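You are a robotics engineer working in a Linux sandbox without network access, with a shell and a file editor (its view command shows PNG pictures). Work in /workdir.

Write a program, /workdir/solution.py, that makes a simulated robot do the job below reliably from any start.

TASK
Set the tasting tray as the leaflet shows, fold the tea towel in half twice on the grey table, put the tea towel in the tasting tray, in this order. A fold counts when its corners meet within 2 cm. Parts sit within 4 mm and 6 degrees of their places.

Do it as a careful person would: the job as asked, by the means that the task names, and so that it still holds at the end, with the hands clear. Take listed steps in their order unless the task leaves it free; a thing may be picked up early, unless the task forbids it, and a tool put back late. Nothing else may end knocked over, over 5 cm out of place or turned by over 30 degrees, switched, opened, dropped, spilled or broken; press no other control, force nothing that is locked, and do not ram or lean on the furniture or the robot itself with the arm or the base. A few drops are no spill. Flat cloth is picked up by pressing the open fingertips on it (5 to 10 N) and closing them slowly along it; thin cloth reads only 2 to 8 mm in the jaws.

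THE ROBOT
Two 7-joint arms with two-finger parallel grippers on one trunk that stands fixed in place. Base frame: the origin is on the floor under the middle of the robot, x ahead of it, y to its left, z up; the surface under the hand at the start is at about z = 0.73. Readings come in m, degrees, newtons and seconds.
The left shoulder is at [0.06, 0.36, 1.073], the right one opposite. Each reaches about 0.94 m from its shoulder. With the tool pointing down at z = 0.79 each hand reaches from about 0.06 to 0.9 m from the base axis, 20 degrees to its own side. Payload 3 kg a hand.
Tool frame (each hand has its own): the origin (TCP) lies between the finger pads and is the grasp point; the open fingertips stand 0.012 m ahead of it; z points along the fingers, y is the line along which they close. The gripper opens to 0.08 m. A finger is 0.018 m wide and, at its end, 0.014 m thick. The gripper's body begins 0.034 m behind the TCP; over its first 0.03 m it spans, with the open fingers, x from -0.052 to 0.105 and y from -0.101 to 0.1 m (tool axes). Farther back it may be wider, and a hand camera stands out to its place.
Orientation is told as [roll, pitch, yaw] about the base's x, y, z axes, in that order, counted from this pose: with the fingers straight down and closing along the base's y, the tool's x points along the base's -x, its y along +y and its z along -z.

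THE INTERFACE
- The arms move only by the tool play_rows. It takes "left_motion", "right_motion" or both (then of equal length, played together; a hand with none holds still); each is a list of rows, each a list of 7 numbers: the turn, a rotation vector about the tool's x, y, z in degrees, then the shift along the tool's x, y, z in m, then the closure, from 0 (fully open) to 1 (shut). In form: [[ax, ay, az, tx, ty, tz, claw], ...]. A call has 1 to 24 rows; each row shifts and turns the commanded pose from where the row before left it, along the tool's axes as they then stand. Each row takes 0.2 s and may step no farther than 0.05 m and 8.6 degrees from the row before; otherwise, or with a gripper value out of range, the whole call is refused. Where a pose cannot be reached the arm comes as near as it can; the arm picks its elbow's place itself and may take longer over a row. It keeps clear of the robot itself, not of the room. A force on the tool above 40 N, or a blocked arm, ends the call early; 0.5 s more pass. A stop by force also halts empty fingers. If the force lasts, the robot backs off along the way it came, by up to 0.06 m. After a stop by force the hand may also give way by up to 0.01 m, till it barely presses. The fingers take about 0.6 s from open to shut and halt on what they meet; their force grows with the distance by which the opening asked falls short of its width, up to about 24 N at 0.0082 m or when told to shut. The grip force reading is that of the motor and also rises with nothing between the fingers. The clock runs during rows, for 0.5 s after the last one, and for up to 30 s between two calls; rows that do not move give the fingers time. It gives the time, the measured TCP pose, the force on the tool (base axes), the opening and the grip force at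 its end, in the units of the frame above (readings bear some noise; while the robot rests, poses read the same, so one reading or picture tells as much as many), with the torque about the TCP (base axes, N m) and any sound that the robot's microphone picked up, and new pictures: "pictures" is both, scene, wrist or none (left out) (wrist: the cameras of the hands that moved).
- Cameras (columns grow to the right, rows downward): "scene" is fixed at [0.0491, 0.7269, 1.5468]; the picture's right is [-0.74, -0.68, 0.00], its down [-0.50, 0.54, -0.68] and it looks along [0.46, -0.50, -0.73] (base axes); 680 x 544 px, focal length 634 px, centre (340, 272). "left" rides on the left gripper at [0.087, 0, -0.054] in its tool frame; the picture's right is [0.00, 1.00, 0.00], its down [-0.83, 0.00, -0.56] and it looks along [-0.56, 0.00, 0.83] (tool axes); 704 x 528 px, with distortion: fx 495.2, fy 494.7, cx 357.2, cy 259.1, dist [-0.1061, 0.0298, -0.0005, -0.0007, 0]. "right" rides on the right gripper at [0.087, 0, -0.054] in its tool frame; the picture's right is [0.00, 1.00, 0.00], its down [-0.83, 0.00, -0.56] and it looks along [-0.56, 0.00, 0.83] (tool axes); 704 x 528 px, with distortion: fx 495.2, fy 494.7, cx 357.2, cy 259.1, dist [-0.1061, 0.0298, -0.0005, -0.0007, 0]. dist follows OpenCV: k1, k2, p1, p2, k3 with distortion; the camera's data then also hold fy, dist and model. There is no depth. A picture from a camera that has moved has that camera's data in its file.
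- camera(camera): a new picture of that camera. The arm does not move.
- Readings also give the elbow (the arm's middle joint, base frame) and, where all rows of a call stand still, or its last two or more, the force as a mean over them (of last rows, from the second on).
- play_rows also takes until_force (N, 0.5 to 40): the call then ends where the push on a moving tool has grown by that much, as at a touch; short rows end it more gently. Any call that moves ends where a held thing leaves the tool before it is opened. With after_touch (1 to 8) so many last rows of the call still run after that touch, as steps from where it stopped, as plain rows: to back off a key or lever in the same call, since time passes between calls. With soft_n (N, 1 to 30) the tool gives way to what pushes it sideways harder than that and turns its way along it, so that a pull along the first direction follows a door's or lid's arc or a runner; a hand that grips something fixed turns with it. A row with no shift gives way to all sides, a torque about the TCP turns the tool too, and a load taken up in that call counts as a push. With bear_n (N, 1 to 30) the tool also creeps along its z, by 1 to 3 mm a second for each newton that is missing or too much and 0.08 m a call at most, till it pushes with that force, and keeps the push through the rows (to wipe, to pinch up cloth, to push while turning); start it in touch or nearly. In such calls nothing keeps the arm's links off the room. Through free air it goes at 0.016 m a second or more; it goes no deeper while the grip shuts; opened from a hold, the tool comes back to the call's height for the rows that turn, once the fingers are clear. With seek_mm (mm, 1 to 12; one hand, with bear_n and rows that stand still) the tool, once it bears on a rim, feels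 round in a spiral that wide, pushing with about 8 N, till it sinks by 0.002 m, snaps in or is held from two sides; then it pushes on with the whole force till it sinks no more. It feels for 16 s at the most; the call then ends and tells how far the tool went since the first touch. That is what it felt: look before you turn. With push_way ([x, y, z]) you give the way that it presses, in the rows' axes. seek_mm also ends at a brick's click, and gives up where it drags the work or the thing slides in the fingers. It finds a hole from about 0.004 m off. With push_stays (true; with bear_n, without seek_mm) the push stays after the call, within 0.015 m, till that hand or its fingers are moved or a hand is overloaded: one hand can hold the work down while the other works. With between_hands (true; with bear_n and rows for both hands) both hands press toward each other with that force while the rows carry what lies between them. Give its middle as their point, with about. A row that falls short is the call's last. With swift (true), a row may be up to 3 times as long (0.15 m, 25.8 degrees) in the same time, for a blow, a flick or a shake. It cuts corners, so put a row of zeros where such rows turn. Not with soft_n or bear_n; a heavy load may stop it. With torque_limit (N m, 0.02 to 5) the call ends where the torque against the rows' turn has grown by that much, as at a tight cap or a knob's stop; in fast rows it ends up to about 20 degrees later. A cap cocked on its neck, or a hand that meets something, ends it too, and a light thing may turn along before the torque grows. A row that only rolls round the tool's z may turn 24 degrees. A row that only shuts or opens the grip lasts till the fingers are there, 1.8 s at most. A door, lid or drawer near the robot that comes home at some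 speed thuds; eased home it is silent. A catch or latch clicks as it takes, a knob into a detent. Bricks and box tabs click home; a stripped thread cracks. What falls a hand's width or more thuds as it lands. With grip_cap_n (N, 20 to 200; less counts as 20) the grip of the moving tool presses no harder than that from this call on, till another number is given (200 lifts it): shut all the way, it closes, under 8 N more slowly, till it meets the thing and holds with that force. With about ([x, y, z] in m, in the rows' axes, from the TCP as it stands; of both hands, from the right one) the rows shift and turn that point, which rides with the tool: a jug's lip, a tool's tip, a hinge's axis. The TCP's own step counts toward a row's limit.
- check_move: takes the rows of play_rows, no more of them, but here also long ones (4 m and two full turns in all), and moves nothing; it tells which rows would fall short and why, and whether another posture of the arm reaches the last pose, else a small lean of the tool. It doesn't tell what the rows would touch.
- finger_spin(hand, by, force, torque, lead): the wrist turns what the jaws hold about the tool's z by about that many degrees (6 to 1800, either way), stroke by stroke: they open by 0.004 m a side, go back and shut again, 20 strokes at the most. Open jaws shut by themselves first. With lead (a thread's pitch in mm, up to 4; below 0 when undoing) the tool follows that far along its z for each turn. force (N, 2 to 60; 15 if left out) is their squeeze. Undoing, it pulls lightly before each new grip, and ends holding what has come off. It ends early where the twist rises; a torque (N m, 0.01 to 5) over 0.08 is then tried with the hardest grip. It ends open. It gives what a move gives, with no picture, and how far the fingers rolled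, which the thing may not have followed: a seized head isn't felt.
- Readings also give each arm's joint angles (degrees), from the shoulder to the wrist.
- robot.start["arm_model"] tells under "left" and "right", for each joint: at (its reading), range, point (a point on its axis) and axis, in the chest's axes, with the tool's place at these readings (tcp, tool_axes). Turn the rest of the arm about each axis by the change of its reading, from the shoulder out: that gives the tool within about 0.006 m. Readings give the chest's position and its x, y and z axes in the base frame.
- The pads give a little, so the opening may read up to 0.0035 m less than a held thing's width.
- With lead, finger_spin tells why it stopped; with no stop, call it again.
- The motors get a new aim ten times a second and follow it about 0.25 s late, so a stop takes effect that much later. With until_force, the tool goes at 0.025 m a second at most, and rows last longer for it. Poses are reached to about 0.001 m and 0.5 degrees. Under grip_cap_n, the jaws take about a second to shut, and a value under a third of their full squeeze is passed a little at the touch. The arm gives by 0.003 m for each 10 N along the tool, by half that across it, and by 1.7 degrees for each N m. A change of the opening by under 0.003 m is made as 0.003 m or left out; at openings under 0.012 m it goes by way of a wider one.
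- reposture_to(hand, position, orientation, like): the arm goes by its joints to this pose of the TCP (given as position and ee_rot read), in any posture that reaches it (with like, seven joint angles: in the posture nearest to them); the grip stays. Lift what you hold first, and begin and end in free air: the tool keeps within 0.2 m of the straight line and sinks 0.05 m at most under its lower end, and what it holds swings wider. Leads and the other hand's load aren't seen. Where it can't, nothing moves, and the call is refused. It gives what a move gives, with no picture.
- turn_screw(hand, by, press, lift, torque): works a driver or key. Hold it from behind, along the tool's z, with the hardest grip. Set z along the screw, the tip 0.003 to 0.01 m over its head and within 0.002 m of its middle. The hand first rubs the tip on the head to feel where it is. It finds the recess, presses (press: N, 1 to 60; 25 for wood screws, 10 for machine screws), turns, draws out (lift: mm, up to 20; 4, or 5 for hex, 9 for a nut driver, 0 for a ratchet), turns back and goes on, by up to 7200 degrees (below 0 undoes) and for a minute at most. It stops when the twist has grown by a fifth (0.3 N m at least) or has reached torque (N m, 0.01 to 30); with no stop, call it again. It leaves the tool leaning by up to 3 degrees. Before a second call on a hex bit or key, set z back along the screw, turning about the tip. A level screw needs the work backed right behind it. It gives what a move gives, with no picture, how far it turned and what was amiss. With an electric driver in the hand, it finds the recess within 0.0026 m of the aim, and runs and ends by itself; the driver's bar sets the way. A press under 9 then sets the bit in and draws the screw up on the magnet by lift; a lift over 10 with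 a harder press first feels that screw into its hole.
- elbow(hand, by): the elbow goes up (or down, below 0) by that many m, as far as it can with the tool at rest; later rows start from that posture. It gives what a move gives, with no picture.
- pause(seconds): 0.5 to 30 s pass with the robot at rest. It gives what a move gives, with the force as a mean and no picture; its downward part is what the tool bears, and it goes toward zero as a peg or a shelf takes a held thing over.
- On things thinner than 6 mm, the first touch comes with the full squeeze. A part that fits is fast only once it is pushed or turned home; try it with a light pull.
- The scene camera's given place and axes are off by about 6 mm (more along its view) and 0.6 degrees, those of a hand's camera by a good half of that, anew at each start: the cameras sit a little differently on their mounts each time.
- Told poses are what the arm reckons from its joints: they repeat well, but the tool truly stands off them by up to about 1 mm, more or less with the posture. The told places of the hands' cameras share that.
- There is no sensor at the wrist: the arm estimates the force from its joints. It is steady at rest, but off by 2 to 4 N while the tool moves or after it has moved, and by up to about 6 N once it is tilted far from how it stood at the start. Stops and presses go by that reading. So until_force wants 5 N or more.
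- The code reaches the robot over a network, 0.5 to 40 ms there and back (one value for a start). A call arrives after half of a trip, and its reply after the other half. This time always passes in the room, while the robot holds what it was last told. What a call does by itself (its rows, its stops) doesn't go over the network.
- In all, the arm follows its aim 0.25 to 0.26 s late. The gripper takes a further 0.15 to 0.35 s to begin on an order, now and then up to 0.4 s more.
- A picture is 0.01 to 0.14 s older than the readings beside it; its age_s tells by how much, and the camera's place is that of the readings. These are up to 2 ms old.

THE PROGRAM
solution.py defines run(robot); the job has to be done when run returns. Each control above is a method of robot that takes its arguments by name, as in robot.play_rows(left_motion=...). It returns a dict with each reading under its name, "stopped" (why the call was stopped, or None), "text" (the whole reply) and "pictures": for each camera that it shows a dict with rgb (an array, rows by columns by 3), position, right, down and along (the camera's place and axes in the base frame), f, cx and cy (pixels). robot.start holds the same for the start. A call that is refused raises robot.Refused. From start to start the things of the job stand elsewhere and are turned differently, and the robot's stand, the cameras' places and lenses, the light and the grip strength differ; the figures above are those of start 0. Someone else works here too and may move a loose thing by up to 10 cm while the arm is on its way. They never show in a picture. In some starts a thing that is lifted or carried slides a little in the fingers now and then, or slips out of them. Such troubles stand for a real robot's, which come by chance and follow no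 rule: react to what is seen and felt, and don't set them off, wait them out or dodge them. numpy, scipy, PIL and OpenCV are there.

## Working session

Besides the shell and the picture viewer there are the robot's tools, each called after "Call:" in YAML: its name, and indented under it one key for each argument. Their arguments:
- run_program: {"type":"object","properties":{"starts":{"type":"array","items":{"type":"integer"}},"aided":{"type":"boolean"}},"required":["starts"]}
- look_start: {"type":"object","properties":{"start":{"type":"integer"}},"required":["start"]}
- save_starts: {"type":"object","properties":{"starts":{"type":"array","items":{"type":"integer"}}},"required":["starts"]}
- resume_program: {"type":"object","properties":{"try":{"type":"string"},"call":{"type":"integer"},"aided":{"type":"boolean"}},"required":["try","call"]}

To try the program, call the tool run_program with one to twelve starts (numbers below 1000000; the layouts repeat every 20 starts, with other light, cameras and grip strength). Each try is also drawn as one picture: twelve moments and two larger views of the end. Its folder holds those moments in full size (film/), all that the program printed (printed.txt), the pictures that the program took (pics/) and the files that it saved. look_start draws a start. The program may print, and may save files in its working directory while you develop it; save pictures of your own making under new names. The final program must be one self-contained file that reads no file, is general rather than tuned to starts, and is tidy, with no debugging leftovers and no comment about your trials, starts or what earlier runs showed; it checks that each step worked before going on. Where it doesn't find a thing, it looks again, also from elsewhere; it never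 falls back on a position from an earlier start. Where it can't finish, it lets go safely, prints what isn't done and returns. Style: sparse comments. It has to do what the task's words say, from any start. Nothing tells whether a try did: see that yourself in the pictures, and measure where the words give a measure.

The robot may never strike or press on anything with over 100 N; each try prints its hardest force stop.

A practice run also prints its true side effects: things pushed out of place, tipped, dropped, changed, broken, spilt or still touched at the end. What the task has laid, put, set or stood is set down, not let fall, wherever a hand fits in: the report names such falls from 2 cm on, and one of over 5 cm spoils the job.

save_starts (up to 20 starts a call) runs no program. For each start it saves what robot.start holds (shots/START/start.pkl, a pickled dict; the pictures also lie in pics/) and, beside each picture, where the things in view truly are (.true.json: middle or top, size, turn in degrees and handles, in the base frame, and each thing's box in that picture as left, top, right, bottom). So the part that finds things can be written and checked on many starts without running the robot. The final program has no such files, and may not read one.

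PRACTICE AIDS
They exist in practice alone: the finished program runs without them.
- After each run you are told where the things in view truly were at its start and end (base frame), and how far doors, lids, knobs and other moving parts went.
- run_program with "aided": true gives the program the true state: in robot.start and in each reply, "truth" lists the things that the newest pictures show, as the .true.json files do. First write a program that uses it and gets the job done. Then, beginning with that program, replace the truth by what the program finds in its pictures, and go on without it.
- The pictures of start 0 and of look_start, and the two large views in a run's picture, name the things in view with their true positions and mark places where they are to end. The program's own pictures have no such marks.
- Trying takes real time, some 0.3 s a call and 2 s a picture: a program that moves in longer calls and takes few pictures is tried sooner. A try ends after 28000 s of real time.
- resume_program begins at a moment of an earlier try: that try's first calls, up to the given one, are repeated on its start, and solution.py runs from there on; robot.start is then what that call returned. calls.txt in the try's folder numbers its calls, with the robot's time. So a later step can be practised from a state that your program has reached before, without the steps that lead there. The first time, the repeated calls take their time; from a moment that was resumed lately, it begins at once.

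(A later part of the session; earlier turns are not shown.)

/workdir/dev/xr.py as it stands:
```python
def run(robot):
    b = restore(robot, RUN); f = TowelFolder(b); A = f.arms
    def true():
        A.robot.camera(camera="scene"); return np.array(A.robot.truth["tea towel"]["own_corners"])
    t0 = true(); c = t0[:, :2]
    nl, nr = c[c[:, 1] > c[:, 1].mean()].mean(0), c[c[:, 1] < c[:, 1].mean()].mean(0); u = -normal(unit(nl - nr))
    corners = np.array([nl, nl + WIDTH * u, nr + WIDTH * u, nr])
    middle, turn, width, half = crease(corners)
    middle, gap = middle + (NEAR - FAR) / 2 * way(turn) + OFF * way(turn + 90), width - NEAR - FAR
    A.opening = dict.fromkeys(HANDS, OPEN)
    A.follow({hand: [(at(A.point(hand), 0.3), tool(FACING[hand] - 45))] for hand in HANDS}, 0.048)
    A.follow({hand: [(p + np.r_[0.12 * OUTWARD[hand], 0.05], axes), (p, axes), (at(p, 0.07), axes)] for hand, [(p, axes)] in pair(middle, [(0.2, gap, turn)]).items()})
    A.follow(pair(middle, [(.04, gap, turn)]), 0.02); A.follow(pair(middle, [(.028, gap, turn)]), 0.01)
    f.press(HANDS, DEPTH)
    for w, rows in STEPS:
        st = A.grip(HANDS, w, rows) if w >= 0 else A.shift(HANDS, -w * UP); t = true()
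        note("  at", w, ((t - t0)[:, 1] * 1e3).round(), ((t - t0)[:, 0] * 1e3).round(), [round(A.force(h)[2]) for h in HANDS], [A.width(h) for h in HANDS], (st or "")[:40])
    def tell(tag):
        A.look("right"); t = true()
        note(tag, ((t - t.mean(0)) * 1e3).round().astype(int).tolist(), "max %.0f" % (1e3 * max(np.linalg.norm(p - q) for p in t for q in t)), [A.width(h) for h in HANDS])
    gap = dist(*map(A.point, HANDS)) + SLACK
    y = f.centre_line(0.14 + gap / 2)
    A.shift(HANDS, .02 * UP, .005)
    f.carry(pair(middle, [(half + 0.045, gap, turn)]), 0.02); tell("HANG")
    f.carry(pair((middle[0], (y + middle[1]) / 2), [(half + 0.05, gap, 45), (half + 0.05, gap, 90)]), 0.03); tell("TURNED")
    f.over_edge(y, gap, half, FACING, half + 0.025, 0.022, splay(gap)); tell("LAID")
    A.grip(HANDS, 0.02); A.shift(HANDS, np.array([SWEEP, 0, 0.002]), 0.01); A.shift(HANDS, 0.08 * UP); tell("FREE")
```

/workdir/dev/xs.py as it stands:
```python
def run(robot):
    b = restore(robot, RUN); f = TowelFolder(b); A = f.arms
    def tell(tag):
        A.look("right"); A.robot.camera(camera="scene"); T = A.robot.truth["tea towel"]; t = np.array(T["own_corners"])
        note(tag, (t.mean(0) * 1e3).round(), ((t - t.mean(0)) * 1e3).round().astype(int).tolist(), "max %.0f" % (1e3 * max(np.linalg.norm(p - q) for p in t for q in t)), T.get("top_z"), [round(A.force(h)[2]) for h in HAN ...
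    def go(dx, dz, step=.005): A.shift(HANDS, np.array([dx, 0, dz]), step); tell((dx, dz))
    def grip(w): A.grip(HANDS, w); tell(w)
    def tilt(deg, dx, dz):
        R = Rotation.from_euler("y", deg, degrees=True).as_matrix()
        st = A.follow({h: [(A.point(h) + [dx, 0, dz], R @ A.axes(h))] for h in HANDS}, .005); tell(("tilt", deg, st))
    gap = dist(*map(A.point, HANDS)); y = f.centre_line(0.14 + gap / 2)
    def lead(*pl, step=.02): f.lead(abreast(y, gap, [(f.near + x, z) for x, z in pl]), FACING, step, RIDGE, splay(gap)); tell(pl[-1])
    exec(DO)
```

Call:
resume_program:
  try: "087_start13"
  call: 335
  aided: true

```text
start 13: the program ran to its end; ended at 497 s after 20 calls; force stops 0; side effects: none; picture: runs/091_start13/film.png
truly, at the start (base frame, m): tasting cup middle [0.458, -0.245, 0.763], turned -105.0 degrees; infuser basket middle [0.634, -0.314, 0.757], turned -176.0 degrees; cup lid middle [0.48, -0.127, 0.743], turned 46.0 degrees; sand timer middle [0.566, -0.193, 0.772], turned -79.0 degrees; leaf caddy middle [0.663, -0.226, 0.753], turned -167.0 degrees; caddy lid middle [0.694, -0.091, 0.742], turned 133.0 degrees; tea towel middle [0.547, 0.088, 0.75], its own corners [[0.422, 0.097, 0.731], [0.505, 0.045, 0.731], [0.7, 0.125, 0.731], [0.571, 0.022, 0.735]], 19% lying open; grey table top [0.68, -0.135, 0.73], turned -90.0 degrees; tasting tray top [0.643, -0.465, 0.736], turned -90.0 degrees; tasting tray middle [0.595, -0.465, 0.744], turned -90.0 degrees
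truly, at the end (base frame, m): tasting cup middle [0.458, -0.399, 0.769], turned -105.0 degrees; infuser basket middle [0.458, -0.399, 0.787], turned -175.0 degrees; cup lid middle [0.458, -0.4, 0.821], turned 46.0 degrees; tea towel middle [0.517, 0.03, 0.735], its own corners [[0.446, -0.078, 0.738], [0.459, -0.08, 0.731], [0.45, -0.076, 0.732], [0.438, -0.068, 0.736]], 25% lying open; grey table top [0.68, -0.135, 0.73], turned -90.0 degrees; tasting tray leaflet middle [0.874, -0.135, 0.863], turned -90.0 degrees; tasting tray middle [0.595, -0.465, 0.744], turned -90.0 degrees
```

```bash
cd /workdir && ./s4 6 3 .6 091
```

```text
091
#5 (-0.02, 0.022) [332. -74. 627.] [[-26, -6, 6], [23, 1, 0], [20, -1, -6], [-17, 5, 1]] max 50 0.768 [0, 2]
#8 (0.03, 0.022) [334. -74. 663.] [[-11, -6, 0], [15, 2, 5], [7, -1, -3], [-10, 4, -4]] max 27 0.769 [1, 4]
#11 (0.17, 0.022) [424. -79. 734.] [[-6, -3, 4], [12, -3, -3], [3, 0, -1], [-9, 7, 2]] max 23 0.766 [1, 6]
#14 0.02 [423. -78. 734.] [[-6, -2, 4], [12, -4, -3], [3, -1, -1], [-10, 8, 2]] max 26 0.766 [0, 2]
#17 (0.04, 0.002) [449. -76. 735.] [[-2, -3, 4], [11, -5, -4], [1, -1, -3], [-11, 7, 2]] max 26 0.761 [0, 2]
#20 (0, 0.05) [448. -76. 734.] [[-2, -3, 4], [11, -5, -3], [2, -1, -2], [-10, 7, 2]] max 25 0.762 [0, -1]
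```

View /workdir/view/a.png

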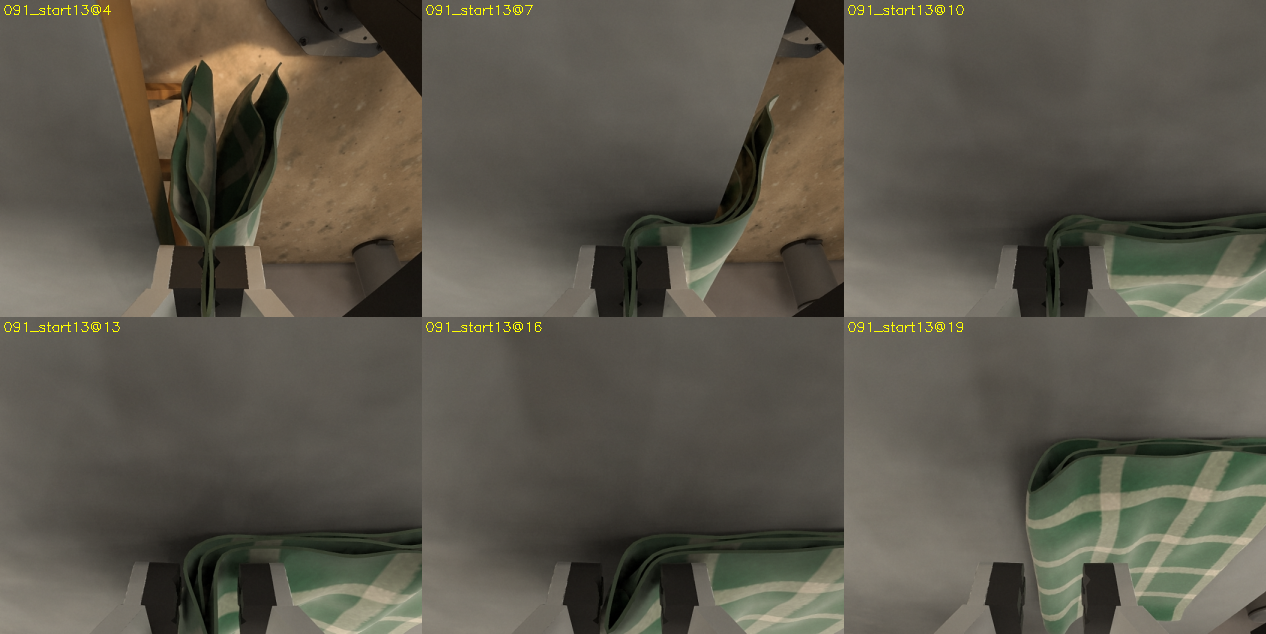

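```bash
cd /workdir && sed -i 's/A.grip(HANDS, 0.02); A.shift(HANDS, np.array(\[SWEEP, 0, 0.002\]), 0.01);/A.grip(HANDS, 0.03); A.shift(HANDS, 0.011 * UP); A.shift(HANDS, np.array([0.03, 0, -0.002]), 0.005);/; s/; tell("TURNED")//' dev/xr.py && ./f3 'STEPS=[(.018,1),(0,1)]; OFF=.0045; FAR=.016'
```

```text
(no output)
```

Call:
resume_program:
  try: "077_start13"
  call: 314
  aided: true

```text
start 13: the program ran to its end; ended at 500 s after 30 calls; force stops 0; side effects: none; picture: runs/092_start13/film.png
truly, at the start (base frame, m): tasting cup middle [0.458, -0.245, 0.763], turned -105.0 degrees; infuser basket middle [0.634, -0.314, 0.757], turned -176.0 degrees; cup lid middle [0.48, -0.127, 0.743], turned 46.0 degrees; sand timer middle [0.566, -0.193, 0.772], turned -79.0 degrees; leaf caddy middle [0.663, -0.226, 0.753], turned -167.0 degrees; caddy lid middle [0.694, -0.091, 0.742], turned 133.0 degrees; tea towel middle [0.547, 0.088, 0.75], its own corners [[0.422, 0.097, 0.731], [0.505, 0.045, 0.731], [0.7, 0.125, 0.731], [0.571, 0.022, 0.735]], 19% lying open; grey table top [0.68, -0.135, 0.73], turned -90.0 degrees; tasting tray top [0.643, -0.465, 0.736], turned -90.0 degrees; tasting tray middle [0.595, -0.465, 0.744], turned -90.0 degrees
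truly, at the end (base frame, m): tasting cup middle [0.458, -0.399, 0.769], turned -105.0 degrees; infuser basket middle [0.458, -0.399, 0.787], turned -175.0 degrees; cup lid middle [0.458, -0.4, 0.821], turned 46.0 degrees; sand timer middle [0.458, -0.474, 0.778], turned -159.0 degrees; leaf caddy middle [0.457, -0.537, 0.759], turned 142.0 degrees; tea towel middle [0.496, 0.03, 0.735], its own corners [[0.422, -0.072, 0.74], [0.438, -0.084, 0.731], [0.433, -0.083, 0.733], [0.427, -0.071, 0.736]], 25% lying open; grey table top [0.68, -0.135, 0.73], turned -90.0 degrees; tasting tray top [0.643, -0.465, 0.736], turned -90.0 degrees; tasting tray leaflet middle [0.874, -0.135, 0.863], turned -90.0 degrees; tasting tray middle [0.595, -0.465, 0.744], turned -90.0 degrees
```

```bash
cd /workdir && ./f3 'STEPS=[(.018,1),(0,1)]; OFF=.009; FAR=.016'
```

```text
(no output)
```

Call:
resume_program:
  try: "077_start13"
  call: 314
  aided: true

```text
start 13: the program ran to its end; ended at 495 s after 30 calls; force stops 0; side effects: none; picture: runs/093_start13/film.png
truly, at the start (base frame, m): tasting cup middle [0.458, -0.245, 0.763], turned -105.0 degrees; infuser basket middle [0.634, -0.314, 0.757], turned -176.0 degrees; cup lid middle [0.48, -0.127, 0.743], turned 46.0 degrees; sand timer middle [0.566, -0.193, 0.772], turned -79.0 degrees; leaf caddy middle [0.663, -0.226, 0.753], turned -167.0 degrees; caddy lid middle [0.694, -0.091, 0.742], turned 133.0 degrees; tea towel middle [0.547, 0.088, 0.75], its own corners [[0.422, 0.097, 0.731], [0.505, 0.045, 0.731], [0.7, 0.125, 0.731], [0.571, 0.022, 0.735]], 19% lying open; grey table top [0.68, -0.135, 0.73], turned -90.0 degrees; tasting tray top [0.643, -0.465, 0.736], turned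 -90.0 degrees; tasting tray middle [0.595, -0.465, 0.744], turned -90.0 degrees
truly, at the end (base frame, m): tasting cup middle [0.458, -0.399, 0.769], turned -105.0 degrees; infuser basket middle [0.458, -0.399, 0.787], turned -175.0 degrees; cup lid middle [0.458, -0.4, 0.821], turned 46.0 degrees; sand timer middle [0.458, -0.474, 0.778], turned -159.0 degrees; leaf caddy middle [0.457, -0.537, 0.759], turned 142.0 degrees; tea towel middle [0.494, 0.027, 0.735], its own corners [[0.435, -0.08, 0.74], [0.433, -0.087, 0.732], [0.424, -0.085, 0.733], [0.434, -0.075, 0.737]], 26% lying open; grey table top [0.68, -0.135, 0.73], turned -90.0 degrees; tasting tray top [0.643, -0.465, 0.736], turned -90.0 degrees; tasting tray leaflet middle [0.874, -0.135, 0.863], turned -90.0 degrees; tasting tray middle [0.595, -0.465, 0.744], turned -90.0 degrees
```

```bash
cd /workdir && ./f3 'STEPS=[(.018,1),(0,1)]; OFF=.0135; FAR=.016'
```

```text
(no output)
```

Call:
resume_program:
  try: "077_start13"
  call: 314
  aided: true

```text
start 13: the program ran to its end; ended at 499 s after 30 calls; force stops 0; side effects: none; picture: runs/094_start13/film.png
truly, at the start (base frame, m): tasting cup middle [0.458, -0.245, 0.763], turned -105.0 degrees; infuser basket middle [0.634, -0.314, 0.757], turned -176.0 degrees; cup lid middle [0.48, -0.127, 0.743], turned 46.0 degrees; sand timer middle [0.566, -0.193, 0.772], turned -79.0 degrees; leaf caddy middle [0.663, -0.226, 0.753], turned -167.0 degrees; caddy lid middle [0.694, -0.091, 0.742], turned 133.0 degrees; tea towel middle [0.547, 0.088, 0.75], its own corners [[0.422, 0.097, 0.731], [0.505, 0.045, 0.731], [0.7, 0.125, 0.731], [0.571, 0.022, 0.735]], 19% lying open; grey table top [0.68,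 -0.135, 0.73], turned -90.0 degrees; tasting tray top [0.643, -0.465, 0.736], turned -90.0 degrees; tasting tray middle [0.595, -0.465, 0.744], turned -90.0 degrees
truly, at the end (base frame, m): tasting cup middle [0.458, -0.399, 0.769], turned -105.0 degrees; infuser basket middle [0.458, -0.399, 0.787], turned -175.0 degrees; cup lid middle [0.458, -0.4, 0.821], turned 46.0 degrees; sand timer middle [0.458, -0.474, 0.778], turned -159.0 degrees; leaf caddy middle [0.457, -0.537, 0.759], turned 142.0 degrees; tea towel middle [0.496, 0.028, 0.734], its own corners [[0.449, -0.084, 0.739], [0.433, -0.087, 0.732], [0.416, -0.081, 0.731], [0.444, -0.078, 0.739]], 28% lying open; grey table top [0.68, -0.135, 0.73], turned -90.0 degrees; tasting tray top [0.643, -0.465, 0.736], turned -90.0 degrees; tasting tray leaflet middle [0.874, -0.135, 0.863], turned -90.0 degrees; tasting tray middle [0.595, -0.465, 0.744], turned -90.0 degrees
```

```bash
cd /workdir && ./s4 3 3 .6 092 093 094
```

```text
092
#10    press [(15.8, 8), (16.7, 16)]
#12   at 0.018 [-31.  33.  32. -30.] [ 2. -3. -2.  0.] [7, 10] [0.0163, 0.0163] 
#14   at 0 [-39.  39.  38. -36.] [ 1. -4. -3. -1.] [6, 11] [0.0089, 0.0044] 
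#18 HANG [[0, 20, 2], [-3, -18, 0], [-5, -15, -5], [6, 14, 3]] max 38 [0.0081, 0.0041]
#24 LAID [[-9, 4, 5], [9, -6, -4], [4, -6, -3], [-4, 7, 1]] max 22 [0.0081, 0.0041]
#30 FREE [[-8, 6, 5], [8, -7, -4], [3, -6, -2], [-3, 7, 1]] max 22 [0.03, 0.03]
093
#10    press [(15.7, 9), (16.5, 11)]
#12   at 0.018 [-30.  33.  32. -29.] [ 2. -1.  0.  1.] [7, 9] [0.0163, 0.0166] 
#14   at 0 [-35.  39.  38. -35.] [ 2. -3. -2.  0.] [8, 10] [0.0041, 0.0059] 
#18 HANG [[1, 9, 9], [-2, -11, -5], [-4, -6, -10], [6, 7, 6]] max 25 [0.0041, 0.0059]
#24 LAID [[4, 0, 4], [1, -5, -4], [-7, -3, -3], [2, 7, 1]] max 14 [0.0041, 0.0048]
#30 FREE [[4, 2, 4], [2, -5, -4], [-8, -3, -3], [3, 7, 1]] max 15 [0.03, 0.0296]
094
#10    press [(15.7, 9), (16.6, 12)]
#12   at 0.018 [-31.  32.  31. -30.] [ 1. -1.  0.  0.] [9, 10] [0.017, 0.0163] 
#14   at 0 [-36.  35.  34. -33.] [ 2. -1.  0.  0.] [9, 11] [0.0081, 0.0085] 
#18 HANG [[-1, 8, 14], [-2, -16, -5], [0, 0, -20], [3, 7, 11]] max 35 [0.0078, 0.0048]
#24 LAID [[10, -1, 5], [1, -5, -4], [-18, 1, -4], [8, 5, 3]] max 29 [0.0041, 0.0048]
#30 FREE [[14, -2, 4], [-3, -4, -3], [-20, 2, -4], [9, 5, 4]] max 34 [0.0303, 0.03]
```

View /workdir/view/a.png

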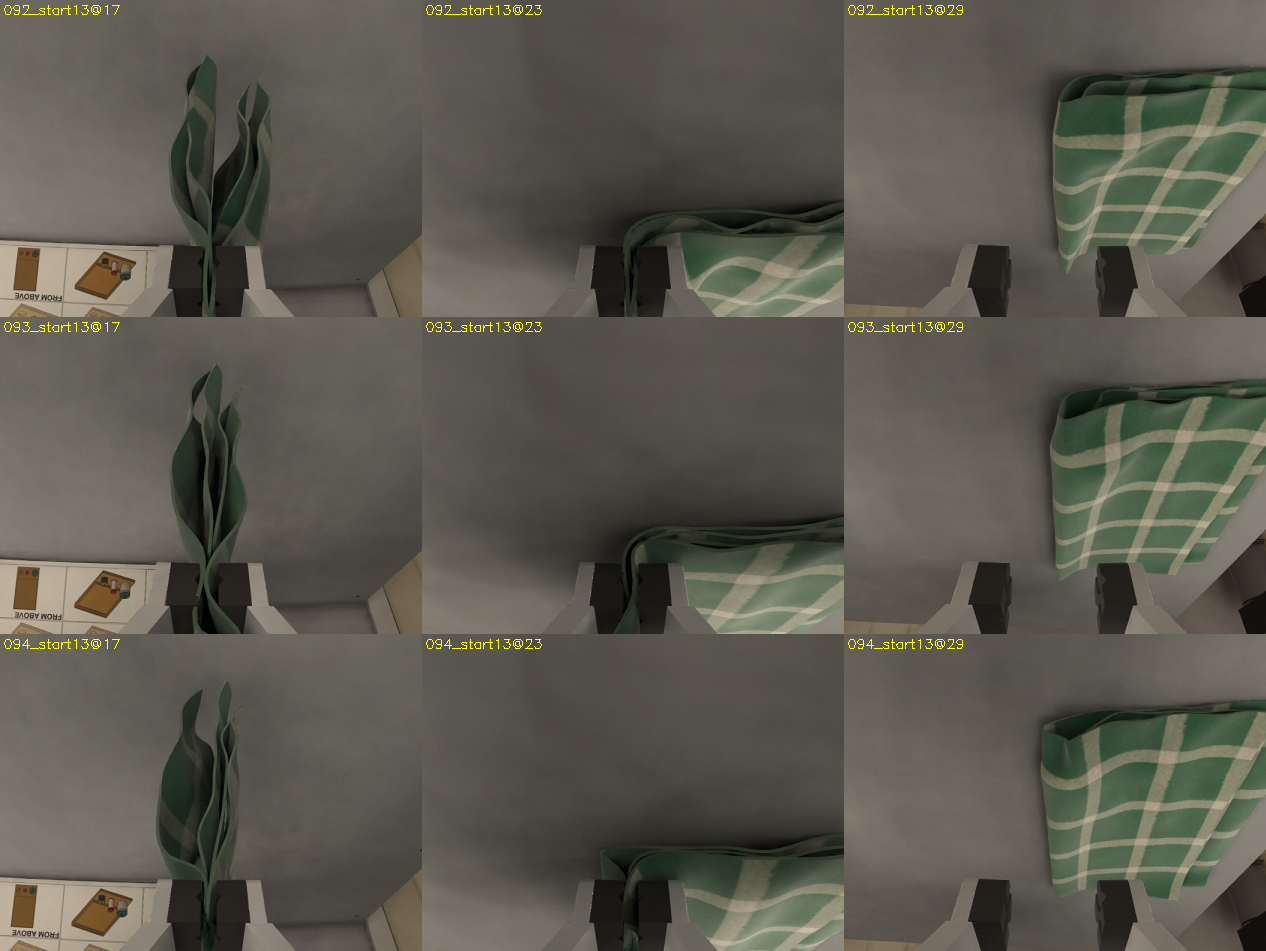

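```bash
cd /workdir; sed -i 's/^    exec(DO)/    def lean(*pl, step=.02):\n        st = A.follow({h: [(at(np.array([f.near + x, y]) + gap \/ 2 * OUTWARD[h], z), Rotation.from_euler("y", d, degrees=True).as_matrix() @ tool(FACING[h], splay(gap))) for x, z, d in pl] for h in HANDS}, step); tell((pl[-1], st, A.point("left"), A.point("right")))\n    exec(DO)/' dev/xs.py && ./f4 'lean((-.04,.19,0),(-.04,.11,55)); lean((.03,.085,55),(.09,.08,55)); lean((.13,.08,55)); lean((.16,.06,44),(.175,.04,32),step=.01); grip(.03); go(.025,0); go(0,.05,.02)'
```

```text
(no output)
```

Call:
resume_program:
  try: "087_start13"
  call: 335
  aided: true

```text
start 13: the program ran to its end; ended at 497 s after 23 calls; force stops 0; side effects: none; picture: runs/095_start13/film.png
truly, at the start (base frame, m): tasting cup middle [0.458, -0.245, 0.763], turned -105.0 degrees; infuser basket middle [0.634, -0.314, 0.757], turned -176.0 degrees; cup lid middle [0.48, -0.127, 0.743], turned 46.0 degrees; sand timer middle [0.566, -0.193, 0.772], turned -79.0 degrees; leaf caddy middle [0.663, -0.226, 0.753], turned -167.0 degrees; caddy lid middle [0.694, -0.091, 0.742], turned 133.0 degrees; tea towel middle [0.547, 0.088, 0.75], its own corners [[0.422, 0.097, 0.731], [0.505, 0.045, 0.731], [0.7, 0.125, 0.731], [0.571, 0.022, 0.735]], 19% lying open; grey table top [0.68, -0.135, 0.73], turned -90.0 degrees; tasting tray top [0.643, -0.465, 0.736], turned -90.0 degrees; tasting tray middle [0.595, -0.465, 0.744], turned -90.0 degrees
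truly, at the end (base frame, m): tea towel middle [0.495, 0.031, 0.735], its own corners [[0.431, -0.08, 0.738], [0.432, -0.078, 0.732], [0.428, -0.076, 0.732], [0.423, -0.067, 0.737]], 26% lying open; grey table top [0.68, -0.135, 0.73], turned -90.0 degrees; tasting tray leaflet middle [0.874, -0.135, 0.863], turned -90.0 degrees; tasting tray middle [0.595, -0.465, 0.744], turned -90.0 degrees
```

```bash
cd /workdir && sed -i 's/cut -c11-150/cut -c11-210/' s3; ./s4 7 4 .5 095; grep -i "short\|reach" runs/095_start13/trace.txt | cut -c200-500
```

```text
095
#5 ((-0.04, 0.11, 55), None, array([0.3257, 0.1318, 0.8409]), array([ 0.3258, -0.0688,  0.8405])) [301. -74. 719.] [[-19, -6, 8], [20, -1, -1], [17, -3, -5], [-18, 8, -2]] max 40 0.85 [2, 2]
#8 ((0.09, 0.08, 55), None, array([0.4546, 0.1338, 0.81  ]), array([ 0.4542, -0.0697,  0.8093])) [366. -76. 734.] [[1, -5, 1], [4, -3, -3], [-1, -2, -2], [-5, 8, 2]] max 15 0.818 [2, 1]
#11 ((0.13, 0.08, 55), None, array([0.4949, 0.1338, 0.8096]), array([ 0.4954, -0.0689,  0.8099])) [405. -76. 733.] [[2, -5, 2], [4, -3, -2], [0, -2, -1], [-5, 8, 2]] max 15 0.818 [2, 3]
#14 ((0.175, 0.04, 32), None, array([0.5396, 0.1335, 0.7707]), array([ 0.5402, -0.0693,  0.7704])) [428. -76. 735.] [[3, -5, 3], [4, -3, -3], [-1, -2, -2], [-6, 8, 2]] max 15 0.782 [1, 3]
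#17 0.03 [428. -75. 735.] [[3, -5, 3], [4, -3, -3], [-1, -1, -2], [-6, 8, 2]] max 15 0.776 [1, 3]
#20 (0.025, 0) [428. -75. 735.] [[3, -5, 3], [4, -3, -3], [-1, -1, -3], [-6, 8, 2]] max 15 0.764 [1, -1]
#23 (0, 0.05) [428. -75. 735.] [[3, -5, 3], [4, -3, -3], [-1, -1, -3], [-6, 8, 2]] max 15 0.764 [0, 1]
```

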